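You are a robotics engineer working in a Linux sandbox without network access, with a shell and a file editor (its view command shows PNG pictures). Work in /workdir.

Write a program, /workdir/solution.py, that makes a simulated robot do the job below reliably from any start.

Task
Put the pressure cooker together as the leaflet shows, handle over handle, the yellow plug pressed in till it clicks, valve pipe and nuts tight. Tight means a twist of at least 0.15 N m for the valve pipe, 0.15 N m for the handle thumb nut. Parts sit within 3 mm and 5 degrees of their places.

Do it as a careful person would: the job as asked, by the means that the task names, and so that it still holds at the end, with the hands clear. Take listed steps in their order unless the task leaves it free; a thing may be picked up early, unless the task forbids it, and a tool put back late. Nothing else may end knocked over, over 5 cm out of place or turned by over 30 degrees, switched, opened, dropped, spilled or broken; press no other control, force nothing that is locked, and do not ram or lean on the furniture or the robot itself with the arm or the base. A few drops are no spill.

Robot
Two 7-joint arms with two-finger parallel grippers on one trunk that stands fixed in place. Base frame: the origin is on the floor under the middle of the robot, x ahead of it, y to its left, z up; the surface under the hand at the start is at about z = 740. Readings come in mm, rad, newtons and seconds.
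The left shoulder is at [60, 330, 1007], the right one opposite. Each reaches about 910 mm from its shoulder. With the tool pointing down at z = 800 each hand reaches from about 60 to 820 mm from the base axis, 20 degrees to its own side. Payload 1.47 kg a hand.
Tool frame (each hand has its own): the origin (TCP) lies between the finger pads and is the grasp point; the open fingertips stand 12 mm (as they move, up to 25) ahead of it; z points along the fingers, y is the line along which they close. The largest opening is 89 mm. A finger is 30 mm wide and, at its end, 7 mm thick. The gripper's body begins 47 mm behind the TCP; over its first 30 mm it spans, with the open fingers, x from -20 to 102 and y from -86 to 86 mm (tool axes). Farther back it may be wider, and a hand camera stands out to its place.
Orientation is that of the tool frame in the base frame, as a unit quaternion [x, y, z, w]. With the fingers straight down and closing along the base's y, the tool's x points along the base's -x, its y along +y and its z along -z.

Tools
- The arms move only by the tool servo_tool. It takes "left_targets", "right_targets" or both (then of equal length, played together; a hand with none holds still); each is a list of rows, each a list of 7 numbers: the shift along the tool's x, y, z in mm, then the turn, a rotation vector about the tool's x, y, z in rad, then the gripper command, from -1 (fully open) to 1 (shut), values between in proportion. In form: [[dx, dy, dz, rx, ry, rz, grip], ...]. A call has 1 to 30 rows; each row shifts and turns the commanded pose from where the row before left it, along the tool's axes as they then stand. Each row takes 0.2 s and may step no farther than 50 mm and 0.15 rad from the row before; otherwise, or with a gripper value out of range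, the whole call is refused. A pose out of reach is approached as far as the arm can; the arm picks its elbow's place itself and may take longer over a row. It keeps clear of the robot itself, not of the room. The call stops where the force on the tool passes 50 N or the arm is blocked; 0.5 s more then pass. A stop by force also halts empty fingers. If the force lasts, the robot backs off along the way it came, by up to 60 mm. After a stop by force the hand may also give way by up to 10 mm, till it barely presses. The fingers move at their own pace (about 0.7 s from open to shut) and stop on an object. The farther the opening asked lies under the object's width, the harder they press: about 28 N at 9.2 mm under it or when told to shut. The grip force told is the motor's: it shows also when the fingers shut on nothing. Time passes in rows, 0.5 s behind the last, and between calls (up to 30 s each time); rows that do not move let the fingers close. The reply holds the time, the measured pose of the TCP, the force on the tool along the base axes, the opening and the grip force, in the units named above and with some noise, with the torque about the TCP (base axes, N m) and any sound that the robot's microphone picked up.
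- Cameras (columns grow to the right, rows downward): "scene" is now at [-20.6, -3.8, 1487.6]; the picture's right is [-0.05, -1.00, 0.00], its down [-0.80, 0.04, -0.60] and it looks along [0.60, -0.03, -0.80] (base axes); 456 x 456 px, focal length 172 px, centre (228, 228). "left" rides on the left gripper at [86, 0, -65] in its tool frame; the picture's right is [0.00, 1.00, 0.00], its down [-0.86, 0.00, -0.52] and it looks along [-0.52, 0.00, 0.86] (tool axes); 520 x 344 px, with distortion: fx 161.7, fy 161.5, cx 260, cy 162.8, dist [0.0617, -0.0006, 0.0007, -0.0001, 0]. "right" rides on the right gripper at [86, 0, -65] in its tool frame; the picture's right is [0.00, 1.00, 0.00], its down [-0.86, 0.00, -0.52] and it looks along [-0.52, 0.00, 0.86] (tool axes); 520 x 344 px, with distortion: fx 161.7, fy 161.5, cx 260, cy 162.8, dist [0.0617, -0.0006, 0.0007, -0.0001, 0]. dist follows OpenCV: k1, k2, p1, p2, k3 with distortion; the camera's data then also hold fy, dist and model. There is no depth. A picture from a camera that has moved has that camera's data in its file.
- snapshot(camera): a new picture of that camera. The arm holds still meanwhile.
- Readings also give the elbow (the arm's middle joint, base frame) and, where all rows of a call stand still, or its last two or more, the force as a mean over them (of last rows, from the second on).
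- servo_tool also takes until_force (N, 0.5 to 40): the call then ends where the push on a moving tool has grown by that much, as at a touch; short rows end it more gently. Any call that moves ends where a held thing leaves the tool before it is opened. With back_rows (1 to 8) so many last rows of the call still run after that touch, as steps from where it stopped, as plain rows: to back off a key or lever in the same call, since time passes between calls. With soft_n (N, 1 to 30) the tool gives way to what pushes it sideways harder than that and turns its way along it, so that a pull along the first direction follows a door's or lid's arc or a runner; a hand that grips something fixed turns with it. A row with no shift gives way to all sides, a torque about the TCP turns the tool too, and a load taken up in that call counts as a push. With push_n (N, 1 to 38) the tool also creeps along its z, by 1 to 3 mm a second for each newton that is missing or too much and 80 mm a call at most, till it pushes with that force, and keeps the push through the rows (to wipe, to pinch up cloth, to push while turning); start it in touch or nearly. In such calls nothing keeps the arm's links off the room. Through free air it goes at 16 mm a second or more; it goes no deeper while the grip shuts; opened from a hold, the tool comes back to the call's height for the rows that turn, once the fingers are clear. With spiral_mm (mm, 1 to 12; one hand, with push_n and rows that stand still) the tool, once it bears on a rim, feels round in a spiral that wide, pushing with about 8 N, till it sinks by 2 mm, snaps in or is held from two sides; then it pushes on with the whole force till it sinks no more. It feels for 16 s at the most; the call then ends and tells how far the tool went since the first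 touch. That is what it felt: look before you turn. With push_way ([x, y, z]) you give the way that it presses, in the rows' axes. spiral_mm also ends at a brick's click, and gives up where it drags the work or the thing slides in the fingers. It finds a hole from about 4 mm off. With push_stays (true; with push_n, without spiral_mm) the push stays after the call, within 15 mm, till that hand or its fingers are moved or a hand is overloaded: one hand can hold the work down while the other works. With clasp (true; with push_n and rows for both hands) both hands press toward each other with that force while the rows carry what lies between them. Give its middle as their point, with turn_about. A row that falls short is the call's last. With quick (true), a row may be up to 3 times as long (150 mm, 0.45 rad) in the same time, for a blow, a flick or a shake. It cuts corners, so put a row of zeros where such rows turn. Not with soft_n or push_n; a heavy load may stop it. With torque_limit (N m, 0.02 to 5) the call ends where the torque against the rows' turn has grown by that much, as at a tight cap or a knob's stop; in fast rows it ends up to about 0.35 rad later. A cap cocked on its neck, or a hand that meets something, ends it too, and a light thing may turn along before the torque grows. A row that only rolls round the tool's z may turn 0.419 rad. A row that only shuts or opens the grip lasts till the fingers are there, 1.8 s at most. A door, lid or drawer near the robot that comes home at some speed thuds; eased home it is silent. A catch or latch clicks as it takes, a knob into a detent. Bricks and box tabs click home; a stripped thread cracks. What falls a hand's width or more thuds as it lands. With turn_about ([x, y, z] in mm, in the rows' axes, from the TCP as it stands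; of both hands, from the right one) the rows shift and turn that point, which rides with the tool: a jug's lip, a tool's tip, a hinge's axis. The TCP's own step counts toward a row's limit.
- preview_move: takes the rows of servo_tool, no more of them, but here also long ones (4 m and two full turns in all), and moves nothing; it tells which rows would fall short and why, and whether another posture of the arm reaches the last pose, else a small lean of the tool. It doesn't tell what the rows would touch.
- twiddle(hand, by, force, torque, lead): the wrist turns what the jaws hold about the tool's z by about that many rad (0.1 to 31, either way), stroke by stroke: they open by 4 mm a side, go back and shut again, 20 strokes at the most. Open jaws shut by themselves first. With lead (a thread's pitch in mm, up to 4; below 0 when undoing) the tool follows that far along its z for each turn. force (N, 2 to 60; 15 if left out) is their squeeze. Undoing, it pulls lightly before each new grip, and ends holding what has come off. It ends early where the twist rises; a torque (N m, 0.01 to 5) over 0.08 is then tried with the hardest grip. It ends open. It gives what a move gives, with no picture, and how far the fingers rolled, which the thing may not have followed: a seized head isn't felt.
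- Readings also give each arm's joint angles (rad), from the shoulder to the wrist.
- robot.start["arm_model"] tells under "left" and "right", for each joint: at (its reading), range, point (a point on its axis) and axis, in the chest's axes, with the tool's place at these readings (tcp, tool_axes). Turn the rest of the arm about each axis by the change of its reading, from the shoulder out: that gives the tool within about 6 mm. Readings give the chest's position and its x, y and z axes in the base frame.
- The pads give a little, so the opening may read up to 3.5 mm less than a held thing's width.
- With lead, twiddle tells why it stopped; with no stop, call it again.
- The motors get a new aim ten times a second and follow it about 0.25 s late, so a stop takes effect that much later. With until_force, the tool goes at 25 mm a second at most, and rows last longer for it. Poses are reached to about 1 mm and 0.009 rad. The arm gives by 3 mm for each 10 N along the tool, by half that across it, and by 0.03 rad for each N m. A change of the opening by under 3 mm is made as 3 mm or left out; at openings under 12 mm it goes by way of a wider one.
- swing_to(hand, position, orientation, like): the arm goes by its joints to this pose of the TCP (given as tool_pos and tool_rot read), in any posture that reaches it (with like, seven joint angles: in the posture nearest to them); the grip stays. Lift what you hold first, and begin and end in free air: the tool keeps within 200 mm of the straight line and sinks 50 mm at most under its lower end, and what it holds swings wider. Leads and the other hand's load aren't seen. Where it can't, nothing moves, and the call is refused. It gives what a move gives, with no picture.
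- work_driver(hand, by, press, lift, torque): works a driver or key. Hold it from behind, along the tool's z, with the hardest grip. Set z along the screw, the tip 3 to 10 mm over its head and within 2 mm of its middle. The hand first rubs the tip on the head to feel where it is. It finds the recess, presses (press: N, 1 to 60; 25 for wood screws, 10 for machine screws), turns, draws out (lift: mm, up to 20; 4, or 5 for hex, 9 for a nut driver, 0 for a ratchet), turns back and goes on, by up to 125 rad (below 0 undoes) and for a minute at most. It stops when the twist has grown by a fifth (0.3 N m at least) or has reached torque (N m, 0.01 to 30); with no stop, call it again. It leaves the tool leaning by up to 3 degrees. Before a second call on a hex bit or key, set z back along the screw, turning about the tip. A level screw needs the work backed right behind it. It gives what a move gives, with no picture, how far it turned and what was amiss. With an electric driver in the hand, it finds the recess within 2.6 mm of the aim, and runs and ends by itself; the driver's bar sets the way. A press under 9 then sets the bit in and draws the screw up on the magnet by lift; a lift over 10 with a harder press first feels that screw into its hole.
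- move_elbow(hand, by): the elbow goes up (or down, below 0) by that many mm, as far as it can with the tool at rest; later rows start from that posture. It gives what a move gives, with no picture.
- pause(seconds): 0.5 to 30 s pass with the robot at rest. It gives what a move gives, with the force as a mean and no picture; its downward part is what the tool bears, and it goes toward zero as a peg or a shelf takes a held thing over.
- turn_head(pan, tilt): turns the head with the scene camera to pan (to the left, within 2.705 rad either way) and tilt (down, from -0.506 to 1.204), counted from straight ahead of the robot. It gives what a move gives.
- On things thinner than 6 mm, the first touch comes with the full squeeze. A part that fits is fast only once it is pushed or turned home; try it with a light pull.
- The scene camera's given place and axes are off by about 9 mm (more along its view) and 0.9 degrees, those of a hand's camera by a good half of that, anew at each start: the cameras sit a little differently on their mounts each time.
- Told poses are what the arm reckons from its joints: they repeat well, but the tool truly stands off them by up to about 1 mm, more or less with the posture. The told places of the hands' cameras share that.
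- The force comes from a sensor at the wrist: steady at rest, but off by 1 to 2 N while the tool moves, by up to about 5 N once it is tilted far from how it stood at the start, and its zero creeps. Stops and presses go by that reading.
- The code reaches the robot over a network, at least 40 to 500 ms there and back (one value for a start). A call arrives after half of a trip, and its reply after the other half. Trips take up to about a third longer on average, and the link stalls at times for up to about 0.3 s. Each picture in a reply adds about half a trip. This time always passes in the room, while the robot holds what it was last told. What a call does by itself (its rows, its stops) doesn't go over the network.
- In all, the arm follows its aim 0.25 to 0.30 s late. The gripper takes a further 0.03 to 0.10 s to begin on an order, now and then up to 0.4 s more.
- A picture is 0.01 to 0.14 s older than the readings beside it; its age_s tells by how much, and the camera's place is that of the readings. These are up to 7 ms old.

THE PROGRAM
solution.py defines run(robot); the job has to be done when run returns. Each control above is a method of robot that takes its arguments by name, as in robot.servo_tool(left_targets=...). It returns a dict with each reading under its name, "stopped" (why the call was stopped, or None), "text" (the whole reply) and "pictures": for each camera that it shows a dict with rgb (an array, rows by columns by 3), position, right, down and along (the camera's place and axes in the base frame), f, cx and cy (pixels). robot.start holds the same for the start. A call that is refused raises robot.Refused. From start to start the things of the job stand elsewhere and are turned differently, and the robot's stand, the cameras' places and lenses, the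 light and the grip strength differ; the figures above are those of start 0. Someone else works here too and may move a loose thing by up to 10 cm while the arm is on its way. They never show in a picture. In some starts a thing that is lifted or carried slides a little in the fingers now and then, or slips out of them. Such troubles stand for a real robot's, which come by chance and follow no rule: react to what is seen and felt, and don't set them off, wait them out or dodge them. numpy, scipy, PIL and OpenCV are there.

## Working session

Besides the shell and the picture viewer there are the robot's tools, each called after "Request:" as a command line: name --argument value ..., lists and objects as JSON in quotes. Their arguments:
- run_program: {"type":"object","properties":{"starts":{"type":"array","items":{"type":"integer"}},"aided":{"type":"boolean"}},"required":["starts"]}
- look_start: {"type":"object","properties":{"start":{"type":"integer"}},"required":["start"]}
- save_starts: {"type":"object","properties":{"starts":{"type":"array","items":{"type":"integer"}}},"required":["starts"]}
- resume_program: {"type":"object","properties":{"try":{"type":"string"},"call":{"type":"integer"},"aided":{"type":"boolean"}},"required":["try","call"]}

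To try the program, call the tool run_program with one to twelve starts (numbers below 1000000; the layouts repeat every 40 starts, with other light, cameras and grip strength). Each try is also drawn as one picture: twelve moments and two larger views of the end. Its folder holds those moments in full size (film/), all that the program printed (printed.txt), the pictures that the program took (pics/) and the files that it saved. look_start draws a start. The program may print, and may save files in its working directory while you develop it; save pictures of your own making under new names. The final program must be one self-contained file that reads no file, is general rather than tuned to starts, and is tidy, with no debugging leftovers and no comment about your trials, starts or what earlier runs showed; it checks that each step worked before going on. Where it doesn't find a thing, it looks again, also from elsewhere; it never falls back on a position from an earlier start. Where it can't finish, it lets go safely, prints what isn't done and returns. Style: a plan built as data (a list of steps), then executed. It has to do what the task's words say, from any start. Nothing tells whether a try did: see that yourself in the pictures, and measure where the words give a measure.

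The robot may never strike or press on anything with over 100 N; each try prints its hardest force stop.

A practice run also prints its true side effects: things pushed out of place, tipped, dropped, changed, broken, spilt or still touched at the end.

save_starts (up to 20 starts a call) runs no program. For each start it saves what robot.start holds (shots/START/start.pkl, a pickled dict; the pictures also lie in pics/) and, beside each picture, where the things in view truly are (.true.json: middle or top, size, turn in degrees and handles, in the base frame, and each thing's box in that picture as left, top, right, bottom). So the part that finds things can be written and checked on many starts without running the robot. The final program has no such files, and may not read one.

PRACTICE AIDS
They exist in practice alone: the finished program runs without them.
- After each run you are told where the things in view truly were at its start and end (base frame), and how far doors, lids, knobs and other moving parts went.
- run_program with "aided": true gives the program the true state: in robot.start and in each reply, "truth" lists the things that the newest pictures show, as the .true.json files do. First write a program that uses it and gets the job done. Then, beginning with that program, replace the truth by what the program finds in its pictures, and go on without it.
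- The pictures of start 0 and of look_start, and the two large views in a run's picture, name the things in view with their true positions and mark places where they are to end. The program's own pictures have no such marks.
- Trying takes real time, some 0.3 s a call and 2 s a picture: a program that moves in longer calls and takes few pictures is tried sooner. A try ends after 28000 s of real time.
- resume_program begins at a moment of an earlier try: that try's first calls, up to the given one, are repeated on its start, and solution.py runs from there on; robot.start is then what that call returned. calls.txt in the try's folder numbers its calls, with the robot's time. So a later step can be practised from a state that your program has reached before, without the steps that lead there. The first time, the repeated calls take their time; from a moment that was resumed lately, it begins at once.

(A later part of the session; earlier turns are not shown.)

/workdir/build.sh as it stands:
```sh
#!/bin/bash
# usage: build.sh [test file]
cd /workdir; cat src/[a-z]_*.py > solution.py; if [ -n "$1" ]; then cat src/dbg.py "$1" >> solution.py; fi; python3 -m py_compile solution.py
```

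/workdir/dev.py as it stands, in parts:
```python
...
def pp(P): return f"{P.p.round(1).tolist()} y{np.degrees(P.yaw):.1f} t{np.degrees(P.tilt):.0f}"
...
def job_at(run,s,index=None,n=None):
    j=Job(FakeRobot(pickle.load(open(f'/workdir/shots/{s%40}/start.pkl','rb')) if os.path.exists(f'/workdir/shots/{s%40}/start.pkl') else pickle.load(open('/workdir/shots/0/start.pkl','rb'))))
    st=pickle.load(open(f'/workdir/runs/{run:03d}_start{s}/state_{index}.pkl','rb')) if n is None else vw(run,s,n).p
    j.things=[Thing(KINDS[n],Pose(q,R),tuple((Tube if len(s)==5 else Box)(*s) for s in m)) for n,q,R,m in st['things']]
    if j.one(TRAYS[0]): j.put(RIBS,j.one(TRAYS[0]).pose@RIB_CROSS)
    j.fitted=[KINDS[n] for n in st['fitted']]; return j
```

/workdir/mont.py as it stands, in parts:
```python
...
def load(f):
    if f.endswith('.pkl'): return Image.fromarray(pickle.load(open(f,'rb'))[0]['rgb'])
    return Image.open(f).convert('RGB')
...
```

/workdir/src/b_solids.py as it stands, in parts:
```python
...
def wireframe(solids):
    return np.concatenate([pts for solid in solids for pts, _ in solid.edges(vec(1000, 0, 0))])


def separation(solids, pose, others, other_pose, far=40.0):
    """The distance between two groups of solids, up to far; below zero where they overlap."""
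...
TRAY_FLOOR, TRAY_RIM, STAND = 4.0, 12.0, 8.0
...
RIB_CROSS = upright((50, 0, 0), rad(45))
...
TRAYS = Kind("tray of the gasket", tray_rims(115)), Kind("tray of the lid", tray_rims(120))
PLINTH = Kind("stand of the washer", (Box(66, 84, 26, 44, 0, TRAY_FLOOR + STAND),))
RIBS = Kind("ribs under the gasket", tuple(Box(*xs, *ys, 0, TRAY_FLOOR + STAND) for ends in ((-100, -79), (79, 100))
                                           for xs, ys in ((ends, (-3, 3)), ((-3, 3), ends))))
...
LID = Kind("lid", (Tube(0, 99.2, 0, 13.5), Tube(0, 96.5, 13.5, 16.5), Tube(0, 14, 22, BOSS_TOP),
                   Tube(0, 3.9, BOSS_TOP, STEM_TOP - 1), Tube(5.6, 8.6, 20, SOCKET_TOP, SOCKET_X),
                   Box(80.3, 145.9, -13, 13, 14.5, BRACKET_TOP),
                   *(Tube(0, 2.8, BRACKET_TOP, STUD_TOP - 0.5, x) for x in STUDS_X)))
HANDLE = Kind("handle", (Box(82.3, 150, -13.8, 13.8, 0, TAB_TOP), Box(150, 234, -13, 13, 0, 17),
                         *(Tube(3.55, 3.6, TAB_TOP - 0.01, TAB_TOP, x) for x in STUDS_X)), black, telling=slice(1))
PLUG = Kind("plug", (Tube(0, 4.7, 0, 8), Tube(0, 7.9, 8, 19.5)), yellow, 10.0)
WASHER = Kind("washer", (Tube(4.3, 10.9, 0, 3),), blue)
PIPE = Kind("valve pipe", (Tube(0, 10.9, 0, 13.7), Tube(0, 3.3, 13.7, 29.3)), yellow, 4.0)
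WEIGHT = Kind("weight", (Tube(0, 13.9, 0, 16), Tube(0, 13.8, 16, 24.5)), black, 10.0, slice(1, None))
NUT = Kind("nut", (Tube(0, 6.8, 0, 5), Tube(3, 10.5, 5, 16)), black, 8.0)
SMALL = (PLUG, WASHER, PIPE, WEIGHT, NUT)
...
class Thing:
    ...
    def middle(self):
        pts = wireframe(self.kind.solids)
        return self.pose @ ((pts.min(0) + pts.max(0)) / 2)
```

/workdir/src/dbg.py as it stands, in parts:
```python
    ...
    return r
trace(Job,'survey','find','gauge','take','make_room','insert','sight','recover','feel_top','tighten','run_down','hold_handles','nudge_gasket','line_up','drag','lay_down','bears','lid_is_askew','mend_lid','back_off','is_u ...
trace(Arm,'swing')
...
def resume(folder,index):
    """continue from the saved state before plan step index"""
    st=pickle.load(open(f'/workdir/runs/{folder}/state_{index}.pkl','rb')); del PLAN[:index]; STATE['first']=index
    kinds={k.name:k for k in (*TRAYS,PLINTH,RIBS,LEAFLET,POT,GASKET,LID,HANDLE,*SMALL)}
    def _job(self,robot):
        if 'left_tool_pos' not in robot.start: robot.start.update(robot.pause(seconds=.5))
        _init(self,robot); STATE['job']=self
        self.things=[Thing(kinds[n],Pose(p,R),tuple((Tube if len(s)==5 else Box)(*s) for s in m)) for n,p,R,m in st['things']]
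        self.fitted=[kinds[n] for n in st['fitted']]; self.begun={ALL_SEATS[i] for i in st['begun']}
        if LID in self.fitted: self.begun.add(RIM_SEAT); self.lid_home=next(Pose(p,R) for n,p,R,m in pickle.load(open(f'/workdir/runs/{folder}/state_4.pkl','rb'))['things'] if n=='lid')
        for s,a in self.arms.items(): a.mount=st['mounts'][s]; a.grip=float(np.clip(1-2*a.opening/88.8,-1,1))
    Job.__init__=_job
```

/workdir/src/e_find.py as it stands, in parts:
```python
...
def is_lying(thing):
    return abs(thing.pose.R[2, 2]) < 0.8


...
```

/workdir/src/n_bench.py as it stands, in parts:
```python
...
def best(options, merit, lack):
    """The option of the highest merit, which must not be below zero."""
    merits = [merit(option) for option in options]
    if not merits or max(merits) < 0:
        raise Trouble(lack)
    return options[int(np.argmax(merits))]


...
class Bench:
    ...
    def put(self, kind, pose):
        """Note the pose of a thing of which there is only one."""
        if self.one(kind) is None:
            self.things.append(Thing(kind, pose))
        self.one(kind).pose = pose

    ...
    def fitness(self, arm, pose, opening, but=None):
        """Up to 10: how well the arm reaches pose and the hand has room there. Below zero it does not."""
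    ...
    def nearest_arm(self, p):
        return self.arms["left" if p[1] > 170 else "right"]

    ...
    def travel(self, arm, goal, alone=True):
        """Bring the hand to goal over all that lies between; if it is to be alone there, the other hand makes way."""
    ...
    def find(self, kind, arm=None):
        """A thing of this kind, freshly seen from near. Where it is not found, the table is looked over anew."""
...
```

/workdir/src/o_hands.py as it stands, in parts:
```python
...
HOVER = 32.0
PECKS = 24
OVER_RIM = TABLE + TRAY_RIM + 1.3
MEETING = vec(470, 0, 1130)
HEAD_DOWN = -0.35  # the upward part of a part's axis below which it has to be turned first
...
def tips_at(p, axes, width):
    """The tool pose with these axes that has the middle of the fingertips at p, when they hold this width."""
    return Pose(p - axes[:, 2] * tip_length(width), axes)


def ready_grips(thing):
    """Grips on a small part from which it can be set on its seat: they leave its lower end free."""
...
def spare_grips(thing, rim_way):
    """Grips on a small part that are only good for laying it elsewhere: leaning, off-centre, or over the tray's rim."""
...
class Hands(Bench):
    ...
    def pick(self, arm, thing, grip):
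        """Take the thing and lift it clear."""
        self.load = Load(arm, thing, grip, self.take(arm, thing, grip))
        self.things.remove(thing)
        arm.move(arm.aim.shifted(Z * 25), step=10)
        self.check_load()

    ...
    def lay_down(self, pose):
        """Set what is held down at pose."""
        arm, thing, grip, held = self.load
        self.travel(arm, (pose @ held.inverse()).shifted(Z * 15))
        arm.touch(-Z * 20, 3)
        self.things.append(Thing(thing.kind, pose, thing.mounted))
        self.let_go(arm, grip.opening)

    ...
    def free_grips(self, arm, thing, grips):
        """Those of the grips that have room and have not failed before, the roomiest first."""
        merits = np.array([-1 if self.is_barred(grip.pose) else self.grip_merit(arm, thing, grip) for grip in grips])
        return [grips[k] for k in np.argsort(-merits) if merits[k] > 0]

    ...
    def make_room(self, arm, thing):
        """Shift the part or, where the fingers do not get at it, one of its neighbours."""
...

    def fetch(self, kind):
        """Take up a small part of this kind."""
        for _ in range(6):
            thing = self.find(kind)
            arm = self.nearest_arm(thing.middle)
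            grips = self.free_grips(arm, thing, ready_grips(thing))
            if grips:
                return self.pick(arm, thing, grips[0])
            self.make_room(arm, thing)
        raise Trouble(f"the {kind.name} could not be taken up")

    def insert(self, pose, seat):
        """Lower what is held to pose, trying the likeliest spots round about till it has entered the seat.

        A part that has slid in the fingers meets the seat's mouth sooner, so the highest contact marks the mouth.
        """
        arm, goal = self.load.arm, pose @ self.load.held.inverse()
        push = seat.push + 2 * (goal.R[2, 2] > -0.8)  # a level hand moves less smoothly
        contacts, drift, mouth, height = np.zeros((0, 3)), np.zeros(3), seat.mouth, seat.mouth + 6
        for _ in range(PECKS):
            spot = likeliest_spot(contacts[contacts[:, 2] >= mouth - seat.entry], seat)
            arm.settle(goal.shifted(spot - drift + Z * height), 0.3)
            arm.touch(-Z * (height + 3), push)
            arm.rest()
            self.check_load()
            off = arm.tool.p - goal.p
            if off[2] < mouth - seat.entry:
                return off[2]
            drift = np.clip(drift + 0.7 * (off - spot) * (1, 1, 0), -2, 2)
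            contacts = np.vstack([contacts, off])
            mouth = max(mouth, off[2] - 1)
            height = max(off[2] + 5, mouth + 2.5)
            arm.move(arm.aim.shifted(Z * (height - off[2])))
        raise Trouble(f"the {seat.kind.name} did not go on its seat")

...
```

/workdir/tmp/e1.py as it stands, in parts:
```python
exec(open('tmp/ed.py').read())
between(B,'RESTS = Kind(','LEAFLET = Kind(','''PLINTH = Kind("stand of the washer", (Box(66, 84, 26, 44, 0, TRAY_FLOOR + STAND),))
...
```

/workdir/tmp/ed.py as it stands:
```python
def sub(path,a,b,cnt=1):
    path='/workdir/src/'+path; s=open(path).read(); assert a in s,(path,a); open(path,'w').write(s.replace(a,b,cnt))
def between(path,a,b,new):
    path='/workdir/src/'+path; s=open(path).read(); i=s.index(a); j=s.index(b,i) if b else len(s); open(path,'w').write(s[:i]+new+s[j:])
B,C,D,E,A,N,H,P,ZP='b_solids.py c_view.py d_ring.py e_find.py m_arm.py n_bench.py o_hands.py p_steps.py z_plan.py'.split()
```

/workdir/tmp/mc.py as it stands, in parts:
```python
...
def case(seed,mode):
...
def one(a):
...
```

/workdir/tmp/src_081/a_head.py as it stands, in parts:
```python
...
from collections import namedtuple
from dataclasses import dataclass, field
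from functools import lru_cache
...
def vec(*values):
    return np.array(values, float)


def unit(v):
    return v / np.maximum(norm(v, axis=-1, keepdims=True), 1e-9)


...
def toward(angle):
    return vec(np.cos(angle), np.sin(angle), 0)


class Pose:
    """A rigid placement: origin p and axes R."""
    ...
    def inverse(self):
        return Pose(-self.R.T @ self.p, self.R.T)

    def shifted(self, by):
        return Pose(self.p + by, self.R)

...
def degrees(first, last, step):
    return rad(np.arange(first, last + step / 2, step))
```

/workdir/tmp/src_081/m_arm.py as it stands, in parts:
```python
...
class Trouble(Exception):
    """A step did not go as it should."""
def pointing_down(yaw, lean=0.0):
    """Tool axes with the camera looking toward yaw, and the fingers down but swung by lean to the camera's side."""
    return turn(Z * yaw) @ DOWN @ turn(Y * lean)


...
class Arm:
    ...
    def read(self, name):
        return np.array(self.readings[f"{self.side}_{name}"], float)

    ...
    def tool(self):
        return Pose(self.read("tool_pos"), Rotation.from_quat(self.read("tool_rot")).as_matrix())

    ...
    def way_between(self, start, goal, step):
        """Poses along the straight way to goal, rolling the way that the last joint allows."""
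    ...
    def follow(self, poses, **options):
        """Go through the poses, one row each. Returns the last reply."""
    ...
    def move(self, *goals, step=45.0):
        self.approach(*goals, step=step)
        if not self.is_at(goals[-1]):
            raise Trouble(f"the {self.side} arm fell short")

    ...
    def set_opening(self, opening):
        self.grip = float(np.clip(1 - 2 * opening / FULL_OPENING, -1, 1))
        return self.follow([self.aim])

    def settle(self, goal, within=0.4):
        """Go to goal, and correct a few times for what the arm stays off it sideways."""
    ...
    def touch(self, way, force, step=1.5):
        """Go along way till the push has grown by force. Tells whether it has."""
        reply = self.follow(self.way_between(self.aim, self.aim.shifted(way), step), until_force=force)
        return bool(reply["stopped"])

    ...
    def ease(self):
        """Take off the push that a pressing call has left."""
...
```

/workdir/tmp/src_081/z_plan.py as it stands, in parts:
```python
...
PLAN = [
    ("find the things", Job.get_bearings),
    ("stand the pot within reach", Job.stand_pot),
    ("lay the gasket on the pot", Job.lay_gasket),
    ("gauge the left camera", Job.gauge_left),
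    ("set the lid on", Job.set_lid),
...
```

```bash
cd /workdir && cat > tmp/e2.py <<'EOF'
exec(open('tmp/ed.py').read())
sub('a_head.py','from dataclasses','from copy import copy\nfrom dataclasses')
between(H,'    def fetch(self, kind):','    def insert(','''    def is_cornered(self, arm, thing):
        """Whether no grip would get at the part even without its neighbours."""
        bare = copy(self)
        bare.things = [other for other in self.things if other.kind not in SMALL]
        return not bare.free_grips(arm, thing, ready_grips(thing) + spare_grips(thing, self.one(TRAYS[0]).pose.yaw))

    def slide_out(self, arm, thing):
        """Set the shut fingers on the part, and slide it to where it has more room."""
        def room(way):
            return sum(min(separation(thing.solids, thing.pose.shifted(share * way), other.solids, other.pose)
                           for other in self.things if other is not thing) / share for share in (0.2, 0.5, 1))

        def merit(pose):
            least = min(self.fitness(arm, pose.shifted(share * way), 0, thing) for share in (0, 0.5, 1))
            return min(least, 3) * (1 + abs(pose.R[:, 0] @ unit(way)))

        way = max((SLIDE * toward(angle) for angle in degrees(0, 345, 15)), key=room)
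        top = vec(*thing.middle[:2], (thing.pose @ wireframe(thing.solids))[:, 2].max())
        poses = [tips_at(top, pointing_down(yaw), 0) for yaw in degrees(0, 345, 15)]
        self.barred.clear()
        pose = best(poses, merit, f"the fingers do not get at the {thing.kind.name}")
        arm.set_opening(0)
        self.travel(arm, pose.shifted(Z * HOVER))
        arm.settle(pose.shifted(Z * 12))
        if arm.touch(-Z * 15, 3) and abs(arm.tool.p[2] - pose.p[2]) < 3:
            arm.follow(arm.way_between(arm.aim, arm.aim.shifted(way), 1.5), push_n=3)
            arm.ease()
        arm.move(arm.aim.shifted(Z * HOVER))

    def fetch(self, kind):
        """Take up a small part of this kind."""
        for _ in range(6):
            thing = self.find(kind)
            arm = self.nearest_arm(thing.middle)
            grips = self.free_grips(arm, thing, ready_grips(thing))
            if grips:
                return self.pick(arm, thing, grips[0])
            if self.is_cornered(arm, thing):
                self.slide_out(arm, thing)
            else:
                self.make_room(arm, thing)
        raise Trouble(f"the {kind.name} could not be taken up")

''')
sub(H,'PECKS = 24\n','PECKS = 24\nSLIDE = 20.0\n')
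sub('dbg.py',"'make_room',","'make_room','slide_out',")
EOF
python3 tmp/e2.py
cat > tmp/mc3.py <<'EOF'
src=open('tmp/mc.py').read().split("if __name__")[0]; exec(src)
class Stop(Exception): pass
def det(a):
    r=one(a)
    if not r or r[2]!='NONE': return r and r[2]
    j,t,gi=case(a[0],a[1]); tray=j.one(TRAYS[0]).pose; q=tray.inverse()@t.middle; arm=j.nearest_arm(t.middle)
    got={}
    def so(o):
        f=sys._getframe(1).f_locals; got.update(f); raise Stop
    arm.set_opening=so; res='stuck'
    for k in range(3):
        try: j.slide_out(arm,t)
        except Trouble: res='noslide'; break
        except Stop: pass
        t.pose=t.pose.shifted(got['way']*(0.5 if is_lying(t) else 0.9))
        if not j.is_cornered(arm,t): res=f'freed{k+1}'; break
    if res!='freed1': print(a[1],a[0],t.kind.name,gi,q.round(),'world',t.middle.round(),res,flush=True)
    return res
if __name__=='__main__':
    for mode in sys.argv[2].split(','): print(mode,Counter(Pool(2).map(det,[(s,mode,0) for s in range(int(sys.argv[1]))])))
EOF
time python3 tmp/mc3.py 200 rib,rim,stand,any; grep -n "=====" runs/079_start165/log.txt; head -5 runs/079_start165/calls.txt
```

```text
rib 4 washer 0 [137. -71.   6.] world [ 803. -409.  746.] noslide
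rib 54 washer 0 [107.  41.   6.] world [ 769. -164.  746.] noslide
rib 79 washer 0 [136.  68.   6.] world [ 802. -264.  746.] noslide
rib 109 washer 0 [123.  50.   6.] world [ 784. -236.  746.] noslide
rib 88 nut 2 [133. -70.  12.] world [ 763. -470.  752.] stuck
rib 114 washer 0 [126. -86.   6.] world [ 791. -418.  746.] noslide
rib 149 washer 0 [108.  78.   6.] world [ 770. -127.  746.] noslide
rib Counter({'ready': 74, 'spare': 73, None: 43, 'noslide': 6, 'freed1': 3, 'stuck': 1})
rim 9 washer 0 [-39. -98.   6.] world [ 572. -386.  746.] noslide
rim 32 weight 1 [-145.   93.   18.] world [ 478. -155.  758.] freed2
rim 33 nut 1 [-65.  95.  14.] world [ 544. -140.  754.] noslide
rim 14 washer 0 [-151.   94.    6.] world [ 514. -239.  746.] noslide
rim 34 washer 0 [-3. 97.  6.] world [ 609. -265.  746.] noslide
rim 35 plug 1 [139.  98.  12.] world [ 805. -234.  752.] noslide
rim 23 nut 2 [148. -78.  12.] world [ 746. -420.  752.] stuck
rim 54 washer 0 [144. 100.   6.] world [ 807. -105.  746.] noslide
rim 59 washer 0 [ 3. 98.  6.] world [ 614. -184.  746.] noslide
rim 79 washer 0 [145. -97.   6.] world [ 810. -430.  746.] noslide
rim 90 plug 1 [-100.  101.   12.] world [ 510. -133.  752.] noslide
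rim 129 washer 0 [ 149. -100.    6.] world [ 806. -386.  746.] noslide
rim 114 washer 0 [-134.   98.    6.] world [ 531. -235.  746.] noslide
rim 144 washer 0 [-137.   97.    6.] world [ 525. -109.  746.] noslide
rim 149 washer 0 [-115.  100.    6.] world [ 547. -107.  746.] noslide
rim 179 washer 0 [148. -82.   6.] world [ 753. -333.  746.] noslide
rim 164 washer 0 [149.   8.   6.] world [ 809. -279.  746.] noslide
rim 189 washer 0 [-142.  -98.    6.] world [ 520. -435.  746.] noslide
rim Counter({'spare': 96, None: 43, 'ready': 36, 'noslide': 16, 'freed1': 6, 'stuck': 1, 'freed2': 1, 'neigh': 1})
stand 54 washer 0 [77. 55.  6.] world [ 740. -150.  746.] noslide
stand 59 washer 0 [98. 39.  6.] world [ 709. -243.  746.] noslide
stand 69 washer 0 [84. 58.  6.] world [ 695. -306.  746.] noslide
stand 105 plug 2 [92. 49. 14.] world [ 733. -358.  754.] freed2
stand 149 washer 0 [97. 39.  6.] world [ 760. -166.  746.] noslide
stand 169 washer 0 [95. 42.  6.] world [ 761. -290.  746.] noslide
stand Counter({'spare': 75, 'ready': 71, None: 43, 'noslide': 5, 'freed1': 3, 'neigh': 2, 'freed2': 1})
any 35 plug 1 [139.  98.  12.] world [ 805. -234.  752.] noslide
any 53 nut 2 [-54.  95.  12.] world [ 556. -139.  752.] noslide
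any 44 washer 0 [-28.  97.   6.] world [ 589. -189.  746.] noslide
any 129 washer 0 [127.  86.   6.] world [ 790. -200.  746.] noslide
any 179 washer 0 [148. -82.   6.] world [ 753. -333.  746.] noslide
any Counter({'ready': 88, 'spare': 61, None: 43, 'noslide': 5, 'neigh': 2, 'freed1': 1})
1:   0.0  ===== find the things
24:  53.4  ===== stand the pot within reach
45:  89.5  ===== lay the gasket on the pot
80: 163.6  ===== gauge the left camera
103: 203.8  ===== set the lid on
128: 257.6  ===== turn the lid's bracket over the pot's handle
137: 266.4  ===== set the plug in its socket
199: 363.0  ===== press the plug home
212: 383.4  ===== put the washer on
252: 460.3  ===== screw the valve pipe tight
347: 670.4  ===== see that the lid still sits true
357: 691.9  ===== turn the lid back over the pot's handle
383: 727.3  ===== put the weight on
426: 789.9  ===== put the lid handle on
475: 870.4  ===== screw the inner thumb nut tight
583:1154.4  ===== screw the outer thumb nut tight
923:1857.8  ===== see that the weight is still on
932:1860.7  ===== see that handle stands over handle
940:1864.1  ===== take the hands away
1 5.5 s servo_tool
2 6.7 s pause
3 6.9 s snapshot
4 12.6 s servo_tool
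5 13.8 s pause
real	1m21.022s
user	2m30.131s
sys	0m0.592s
```

```bash
cd /workdir && cat > tmp/e3.py <<'EOF'
exec(open('tmp/ed.py').read())
sub(H,'''        poses = [tips_at(top, pointing_down(yaw), 0) for yaw in degrees(0, 345, 15)]
''','''        poses = [tips_at(top + share * way, pointing_down(yaw), 0) for share in (0, 0.3) for yaw in degrees(0, 345, 15)]
''')
EOF
python3 tmp/e3.py; time python3 tmp/mc3.py 200 rib,rim,stand,any; awk '$2>264 && $2<268' runs/079_start165/calls.txt; sed -n 137,160p runs/079_start165/log.txt | cut -c1-250; python3 - <<'EOF'
exec(open('/workdir/dev.py').read())
j=job_at(79,165,6); tr_=j.one(TRAYS[0]).pose
for t in j.things: print(t.kind.name,pp(t.pose),(tr_.inverse()@t.middle).round())
EOF
```

```text
rib 4 washer 0 [137. -71.   6.] world [ 803. -409.  746.] noslide
rib 54 washer 0 [107.  41.   6.] world [ 769. -164.  746.] noslide
rib 79 washer 0 [136.  68.   6.] world [ 802. -264.  746.] noslide
rib 109 washer 0 [123.  50.   6.] world [ 784. -236.  746.] noslide
rib 88 nut 2 [133. -70.  12.] world [ 763. -470.  752.] stuck
rib 114 washer 0 [126. -86.   6.] world [ 791. -418.  746.] noslide
rib 149 washer 0 [108.  78.   6.] world [ 770. -127.  746.] noslide
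rib Counter({'ready': 74, 'spare': 73, None: 43, 'noslide': 6, 'freed1': 3, 'stuck': 1})
rim 32 weight 1 [-145.   93.   18.] world [ 478. -155.  758.] freed2
rim 33 nut 1 [-65.  95.  14.] world [ 544. -140.  754.] noslide
rim 14 washer 0 [-151.   94.    6.] world [ 514. -239.  746.] noslide
rim 35 plug 1 [139.  98.  12.] world [ 805. -234.  752.] noslide
rim 23 nut 2 [148. -78.  12.] world [ 746. -420.  752.] stuck
rim 54 washer 0 [144. 100.   6.] world [ 807. -105.  746.] noslide
rim 79 washer 0 [145. -97.   6.] world [ 810. -430.  746.] noslide
rim 90 plug 1 [-100.  101.   12.] world [ 510. -133.  752.] noslide
rim 129 washer 0 [ 149. -100.    6.] world [ 806. -386.  746.] noslide
rim 114 washer 0 [-134.   98.    6.] world [ 531. -235.  746.] noslide
rim 144 washer 0 [-137.   97.    6.] world [ 525. -109.  746.] noslide
rim 149 washer 0 [-115.  100.    6.] world [ 547. -107.  746.] noslide
rim 164 washer 0 [149.   8.   6.] world [ 809. -279.  746.] noslide
rim Counter({'spare': 96, None: 43, 'ready': 36, 'freed1': 11, 'noslide': 11, 'stuck': 1, 'freed2': 1, 'neigh': 1})
stand 105 plug 2 [92. 49. 14.] world [ 733. -358.  754.] freed2
stand 149 washer 0 [97. 39.  6.] world [ 760. -166.  746.] noslide
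stand 169 washer 0 [95. 42.  6.] world [ 761. -290.  746.] noslide
stand Counter({'spare': 75, 'ready': 71, None: 43, 'freed1': 6, 'neigh': 2, 'noslide': 2, 'freed2': 1})
any 35 plug 1 [139.  98.  12.] world [ 805. -234.  752.] noslide
any 53 nut 2 [-54.  95.  12.] world [ 556. -139.  752.] noslide
any 129 washer 0 [127.  86.   6.] world [ 790. -200.  746.] noslide
any Counter({'ready': 88, 'spare': 61, None: 43, 'noslide': 3, 'freed1': 3, 'neigh': 2})
151 265.2 s servo_tool
152 266.4 s pause
153 266.5 s snapshot
 266.4  ===== set the plug in its socket
 266.4  > bears seat plug
 266.4  < bears False
 266.4  > sight right seat plug
 270.0   look #35 right [506.7, -46.4, 952.3] y30.3 t180 w 19.5 | 
 270.0   spot_turn 121 score 0.37
 270.0   fit [539.5, 31.3, 853.3] y120.3 t0 share 0.78
 270.0   fit [540.0, 31.4, 853.3] y120.3 t0 share 0.80
 270.0  < sight [565.2, -11.8, 874.6] y120.3 t0
 270.0  > find plug
 275.4   look #36 right [612.3, -280.9, 823.1] y-0.2 t180 w 19.5 | pipe[678,-279,759]y-93t0
 275.4   small washer[687.3, -209.6, 753.5]t0 valve pipe[678.0, -279.2, 758.6]t0
 279.8   look #37 right [612.2, -176.0, 823.2] y-0.2 t180 w 19.5 | washer[687,-210,753]y-93t0
 279.8   identify valve pipe [679.3, -279.4, 744.0] y0.0 t0 [ 679.3 -279.4  758.6]
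 285.1   look #38 right [427.5, -333.2, 822.8] y0.3 t180 w 19.5 | plug[491,-332,752]y-70t90
 285.1   small weight[481.1, -229.6, 756.2]t0 nut[527.3, -244.4, 752.0]t0 plug[491.2, -332.1, 751.9]t90
 292.3   look #39 right [427.4, -228.9, 823.0] y0.2 t180 w 19.5 | weight[480,-229,757]y104t0
 292.3   identify plug [482.2, -335.2, 751.9] y17.1 t90 [ 491.5 -332.3  751.9]
 292.3  < find plug [482.2, -335.2, 751.9] y17.1 t90
 292.3  > make_room right plug [482.2, -335.2, 751.9] y17.1 t90
 292.3   > take right plug [482.2, -335.2, 751.9] y17.1 t90 ([502.5, -320.4, 774.4] y17.1 t160, 25.80, 15.80, False)
 294.9    . right {} [ 427.4 -228.9  823. ] F [ 0.1  0.  -0.1] Tz 0.01 w 25.6  
 299.0    look #40 right [502.1, -320.1, 806.3] y17.1 t160 w 25.6 | weight[480,-229,757]y104t0 plug[491,-332,752]y-70t90 nut[527,-245,752]y14t0
 299.0    coverage 0.89
pot [539.9, 31.5, 740.0] y120.3 t0 [-130.  325.   65.]
tray of the gasket [611.2, -241.3, 740.0] y-4.1 t0 [0. 0. 8.]
tray of the lid [610.8, 389.7, 740.0] y5.0 t0 [-45. 629.   8.]
stand of the washer [611.2, -241.3, 740.0] y-4.1 t0 [75. 35.  6.]
leaflet [611.0, 74.2, 740.0] y0.0 t0 [314. 339. 175.]
handle [474.3, 538.5, 744.0] y-85.0 t0 [-167.  612.   12.]
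gasket [540.4, 30.5, 857.2] y0.0 t0 [-90. 266. 121.]
weight [543.5, 381.8, 768.5] y180.0 t180 [-112.  617.   16.]
nut [475.6, 107.0, 750.5] y-30.0 t90 [-153.  334.   10.]
weight [499.0, -299.9, 744.0] y0.0 t0 [-108.  -66.   16.]
nut [511.9, -136.0, 744.0] y0.0 t0 [-107.   98.   12.]
washer [688.9, -210.7, 752.0] y0.0 t0 [75. 36. 14.]
nut [528.2, -245.4, 744.0] y0.0 t0 [-82. -10.  12.]
plug [679.3, -280.2, 744.0] y0.0 t0 [ 71. -34.  14.]
plug [494.6, -332.6, 744.0] y0.0 t0 [-110.  -99.   14.]
lid [539.9, 31.5, 853.3] y120.3 t0 [-104.  286.  136.]
ribs under the gasket [661.1, -244.9, 740.0] y40.9 t0 [50.  0.  6.]
real	1m25.466s
user	2m39.070s
sys	0m0.480s
```

```bash
cd /workdir && python3 - <<'EOF'
exec(open('tmp/ed.py').read())
sub('dbg.py',"GASKET,LID,HANDLE,*SMALL)}\n","GASKET,LID,HANDLE,*SMALL)}; kinds['rests']=PLINTH\n")
sub('dbg.py',"        self.fitted=[kinds[n] for n in st['fitted']]","        self.put(RIBS,self.one(TRAYS[0]).pose@RIB_CROSS)\n        self.fitted=[kinds[n] for n in st['fitted']]")
EOF
cat > tmp/x2.py <<'EOF'
resume('079_start165',6)
def stress(job):
    arm=job.arms['right']
    def tell(kind):
        t=job.find(kind); print(kind.name,(job.one(TRAYS[0]).pose.inverse()@t.middle).round(1),pp(t.pose),'cornered',job.is_cornered(arm,t)); return t
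    for kind in (PLUG,PLUG,NUT,WEIGHT,PIPE):
        t=tell(kind)
        try: job.slide_out(arm,t)
        except Trouble as e: print(e)
        tell(kind); print()
    job.fetch(WASHER)
    job.lay_down(Pose(job.one(TRAYS[0]).pose@vec(20,0,TRAY_FLOOR),job.load.thing.pose.R))
    for _ in range(2):
        t=tell(WASHER); job.slide_out(arm,t)
    tell(WASHER)
TRIES=1
PLAN[:]=[("stress",stress),PLAN[-1]]
EOF
./build.sh tmp/x2.py
```

```text
(no output)
```

Request:
resume_program --try "079_start165" --call 153 --aided true

```text
start 165: the program ran to its end; ended at 590 s after 219 calls; force stops 0; side effects: none; picture: runs/082_start165/film.png
truly, at the start (base frame, mm): small pressure cooker pot middle [617.0, 77.0, 805.0], turned -90.0 degrees; lid gasket middle [660.0, -243.0, 756.0], turned -93.0 degrees; small pressure cooker lid middle [640.0, 395.0, 767.0], turned -175.0 degrees; valve washer middle [687.0, -210.0, 753.0], turned -93.0 degrees; valve weight middle [498.0, -299.0, 757.0], turned 99.0 degrees; lid handle middle [489.0, 381.0, 753.0], turned -85.0 degrees; safety plug middle [490.0, -331.0, 752.0], turned -159.0 degrees; valve pipe middle [678.0, -279.0, 759.0], turned -93.0 degrees; handle thumb nut middle [511.0, -137.0, 752.0], turned 35.0 degrees; handle thumb nut middle [527.0, -245.0, 752.0], turned 14.0 degrees; brown tray middle [613.0, 392.0, 746.0], turned -85.0 degrees
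truly, at the end (base frame, mm): small pressure cooker pot middle [504.0, 91.0, 805.0], turned 120.0 degrees; small pressure cooker lid middle [528.0, 51.0, 877.0], turned 120.0 degrees; valve weight middle [490.0, -212.0, 757.0], turned 104.0 degrees; lid handle middle [489.0, 381.0, 753.0], turned -85.0 degrees; safety plug middle [485.0, -314.0, 752.0], turned 98.0 degrees; handle thumb nut middle [510.0, -156.0, 752.0], turned 35.0 degrees; handle thumb nut middle [527.0, -244.0, 752.0], turned 14.0 degrees; brown tray middle [613.0, 392.0, 746.0], turned -85.0 degrees; beige tray middle [610.0, -241.0, 746.0], turned -93.0 degrees; yellow t-shirt middle [712.0, -500.0, 762.0], its own corners (two of the hem, then the upper outer ends) [[661.0, -523.0, 743.0], [716.0, -494.0, 742.0], [744.0, -562.0, 741.0], [668.0, -385.0, 741.0]], the middle of its top edge [757.0, -465.0, 742.0], 22% lying open
plug [-112.9  -99.4   11.9] [482.1, -335.1, 751.9] y15.9 t90 cornered False
plug [-116.5  -90.5   11.9] [479.2, -326.2, 751.9] y18.0 t90 cornered False

plug [-116.3  -90.3   11.9] [479.4, -325.9, 751.9] y16.9 t90 cornered False
plug [-119.5  -81.    11.9] [476.5, -314.3, 751.9] y4.6 t90 cornered False

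nut [-107.2   97.8   12. ] [511.2, -136.1, 744.0] y0.0 t0 cornered False
nut [-82.9  -9.   12. ] [527.9, -244.3, 744.0] y0.0 t0 cornered False

weight [-130.5    3.6   16.2] [481.2, -228.4, 744.0] y0.0 t0 cornered False
weight [-121.7   21.5   16.2] [491.3, -211.2, 744.0] y0.0 t0 cornered False

valve pipe [ 70.8 -33.1  18.6] [679.4, -279.4, 744.0] y0.0 t0 cornered False
valve pipe [ 72.3 -34.1  18.6] [680.8, -280.4, 744.0] y0.0 t0 cornered False

washer [20.4  0.4  5.5] [631.6, -242.3, 744.0] y0.0 t0 cornered False
washer [ 2.1 -1.1  5.5] [613.2, -242.5, 744.0] y0.0 t0 cornered False
washer [-16.    2.6   5.5] [595.5, -237.5, 744.0] y0.0 t0 cornered False
The pressure cooker is put together.
```

```bash
cd /workdir && ./build.sh && awk 'length>120' solution.py; diff tmp/solution_081.py solution.py; python3 -m pyflakes solution.py 2>&1 | head
```

```text
5a6
> from copy import copy
229c230
< WASHER_STAND = vec(75, 35, 0)
---
> RIB_CROSS = upright((50, 0, 0), rad(45))
291,292c292,294
< RESTS = Kind("rests", (Box(66, 84, 26, 44, 0, TRAY_FLOOR + STAND),
<                        *(Box(x - 10, x + 10, y - 10, y + 10, 0, 20) for x in (-13, 113) for y in (-63, 63))))
---
> PLINTH = Kind("stand of the washer", (Box(66, 84, 26, 44, 0, TRAY_FLOOR + STAND),))
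> RIBS = Kind("ribs under the gasket", tuple(Box(*xs, *ys, 0, TRAY_FLOOR + STAND) for ends in ((-100, -79), (79, 100))
>                                            for xs, ys in ((ends, (-3, 3)), ((-3, 3), ends))))
1057c1059
<         on_stand = any(apart(rests.pose @ WASHER_STAND, p) < near for rests in self.all_of(RESTS))
---
>         on_stand = any(apart(plinth.middle, p) < near for plinth in self.all_of(PLINTH))
1185c1187,1188
<             self.put(RESTS, self.one(TRAYS[0]).pose)
---
>             self.put(PLINTH, self.one(TRAYS[0]).pose)
>             self.put(RIBS, self.one(TRAYS[0]).pose @ RIB_CROSS)
1297a1301
> SLIDE = 20.0
1370c1374
<         if on_stand and abs(np.sin(2 * (grip.pose.yaw - self.one(RESTS).pose.yaw))) > 0.28:
---
>         if on_stand and abs(np.sin(2 * (grip.pose.yaw - self.one(PLINTH).pose.yaw))) > 0.28:
1554a1559,1587
>     def is_cornered(self, arm, thing):
>         """Whether no grip would get at the part even without its neighbours."""
>         bare = copy(self)
>         bare.things = [other for other in self.things if other.kind not in SMALL]
>         return not bare.free_grips(arm, thing, ready_grips(thing) + spare_grips(thing, self.one(TRAYS[0]).pose.yaw))
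> 
>     def slide_out(self, arm, thing):
>         """Set the shut fingers on the part, and slide it to where it has more room."""
>         def room(way):
>             return sum(min(separation(thing.solids, thing.pose.shifted(share * way), other.solids, other.pose)
>                            for other in self.things if other is not thing) / share for share in (0.2, 0.5, 1))
> 
>         def merit(pose):
>             least = min(self.fitness(arm, pose.shifted(share * way), 0, thing) for share in (0, 0.5, 1))
>             return min(least, 3) * (1 + abs(pose.R[:, 0] @ unit(way)))
> 
>         way = max((SLIDE * toward(angle) for angle in degrees(0, 345, 15)), key=room)
>         top = vec(*thing.middle[:2], (thing.pose @ wireframe(thing.solids))[:, 2].max())
>         poses = [tips_at(top + share * way, pointing_down(yaw), 0) for share in (0, 0.3) for yaw in degrees(0, 345, 15)]
>         self.barred.clear()
>         pose = best(poses, merit, f"the fingers do not get at the {thing.kind.name}")
>         arm.set_opening(0)
>         self.travel(arm, pose.shifted(Z * HOVER))
>         arm.settle(pose.shifted(Z * 12))
>         if arm.touch(-Z * 15, 3) and abs(arm.tool.p[2] - pose.p[2]) < 3:
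>             arm.follow(arm.way_between(arm.aim, arm.aim.shifted(way), 1.5), push_n=3)
>             arm.ease()
>         arm.move(arm.aim.shifted(Z * HOVER))
> 
1563c1596,1599
<             self.make_room(arm, thing)
---
>             if self.is_cornered(arm, thing):
>                 self.slide_out(arm, thing)
>             else:
>                 self.make_room(arm, thing)
1997c2033
<                     for other in self.all_of(*TRAYS, RESTS, *SMALL)]
---
>                     for other in self.all_of(*TRAYS, PLINTH, RIBS, *SMALL)]
python3.13: No module named pyflakes
```

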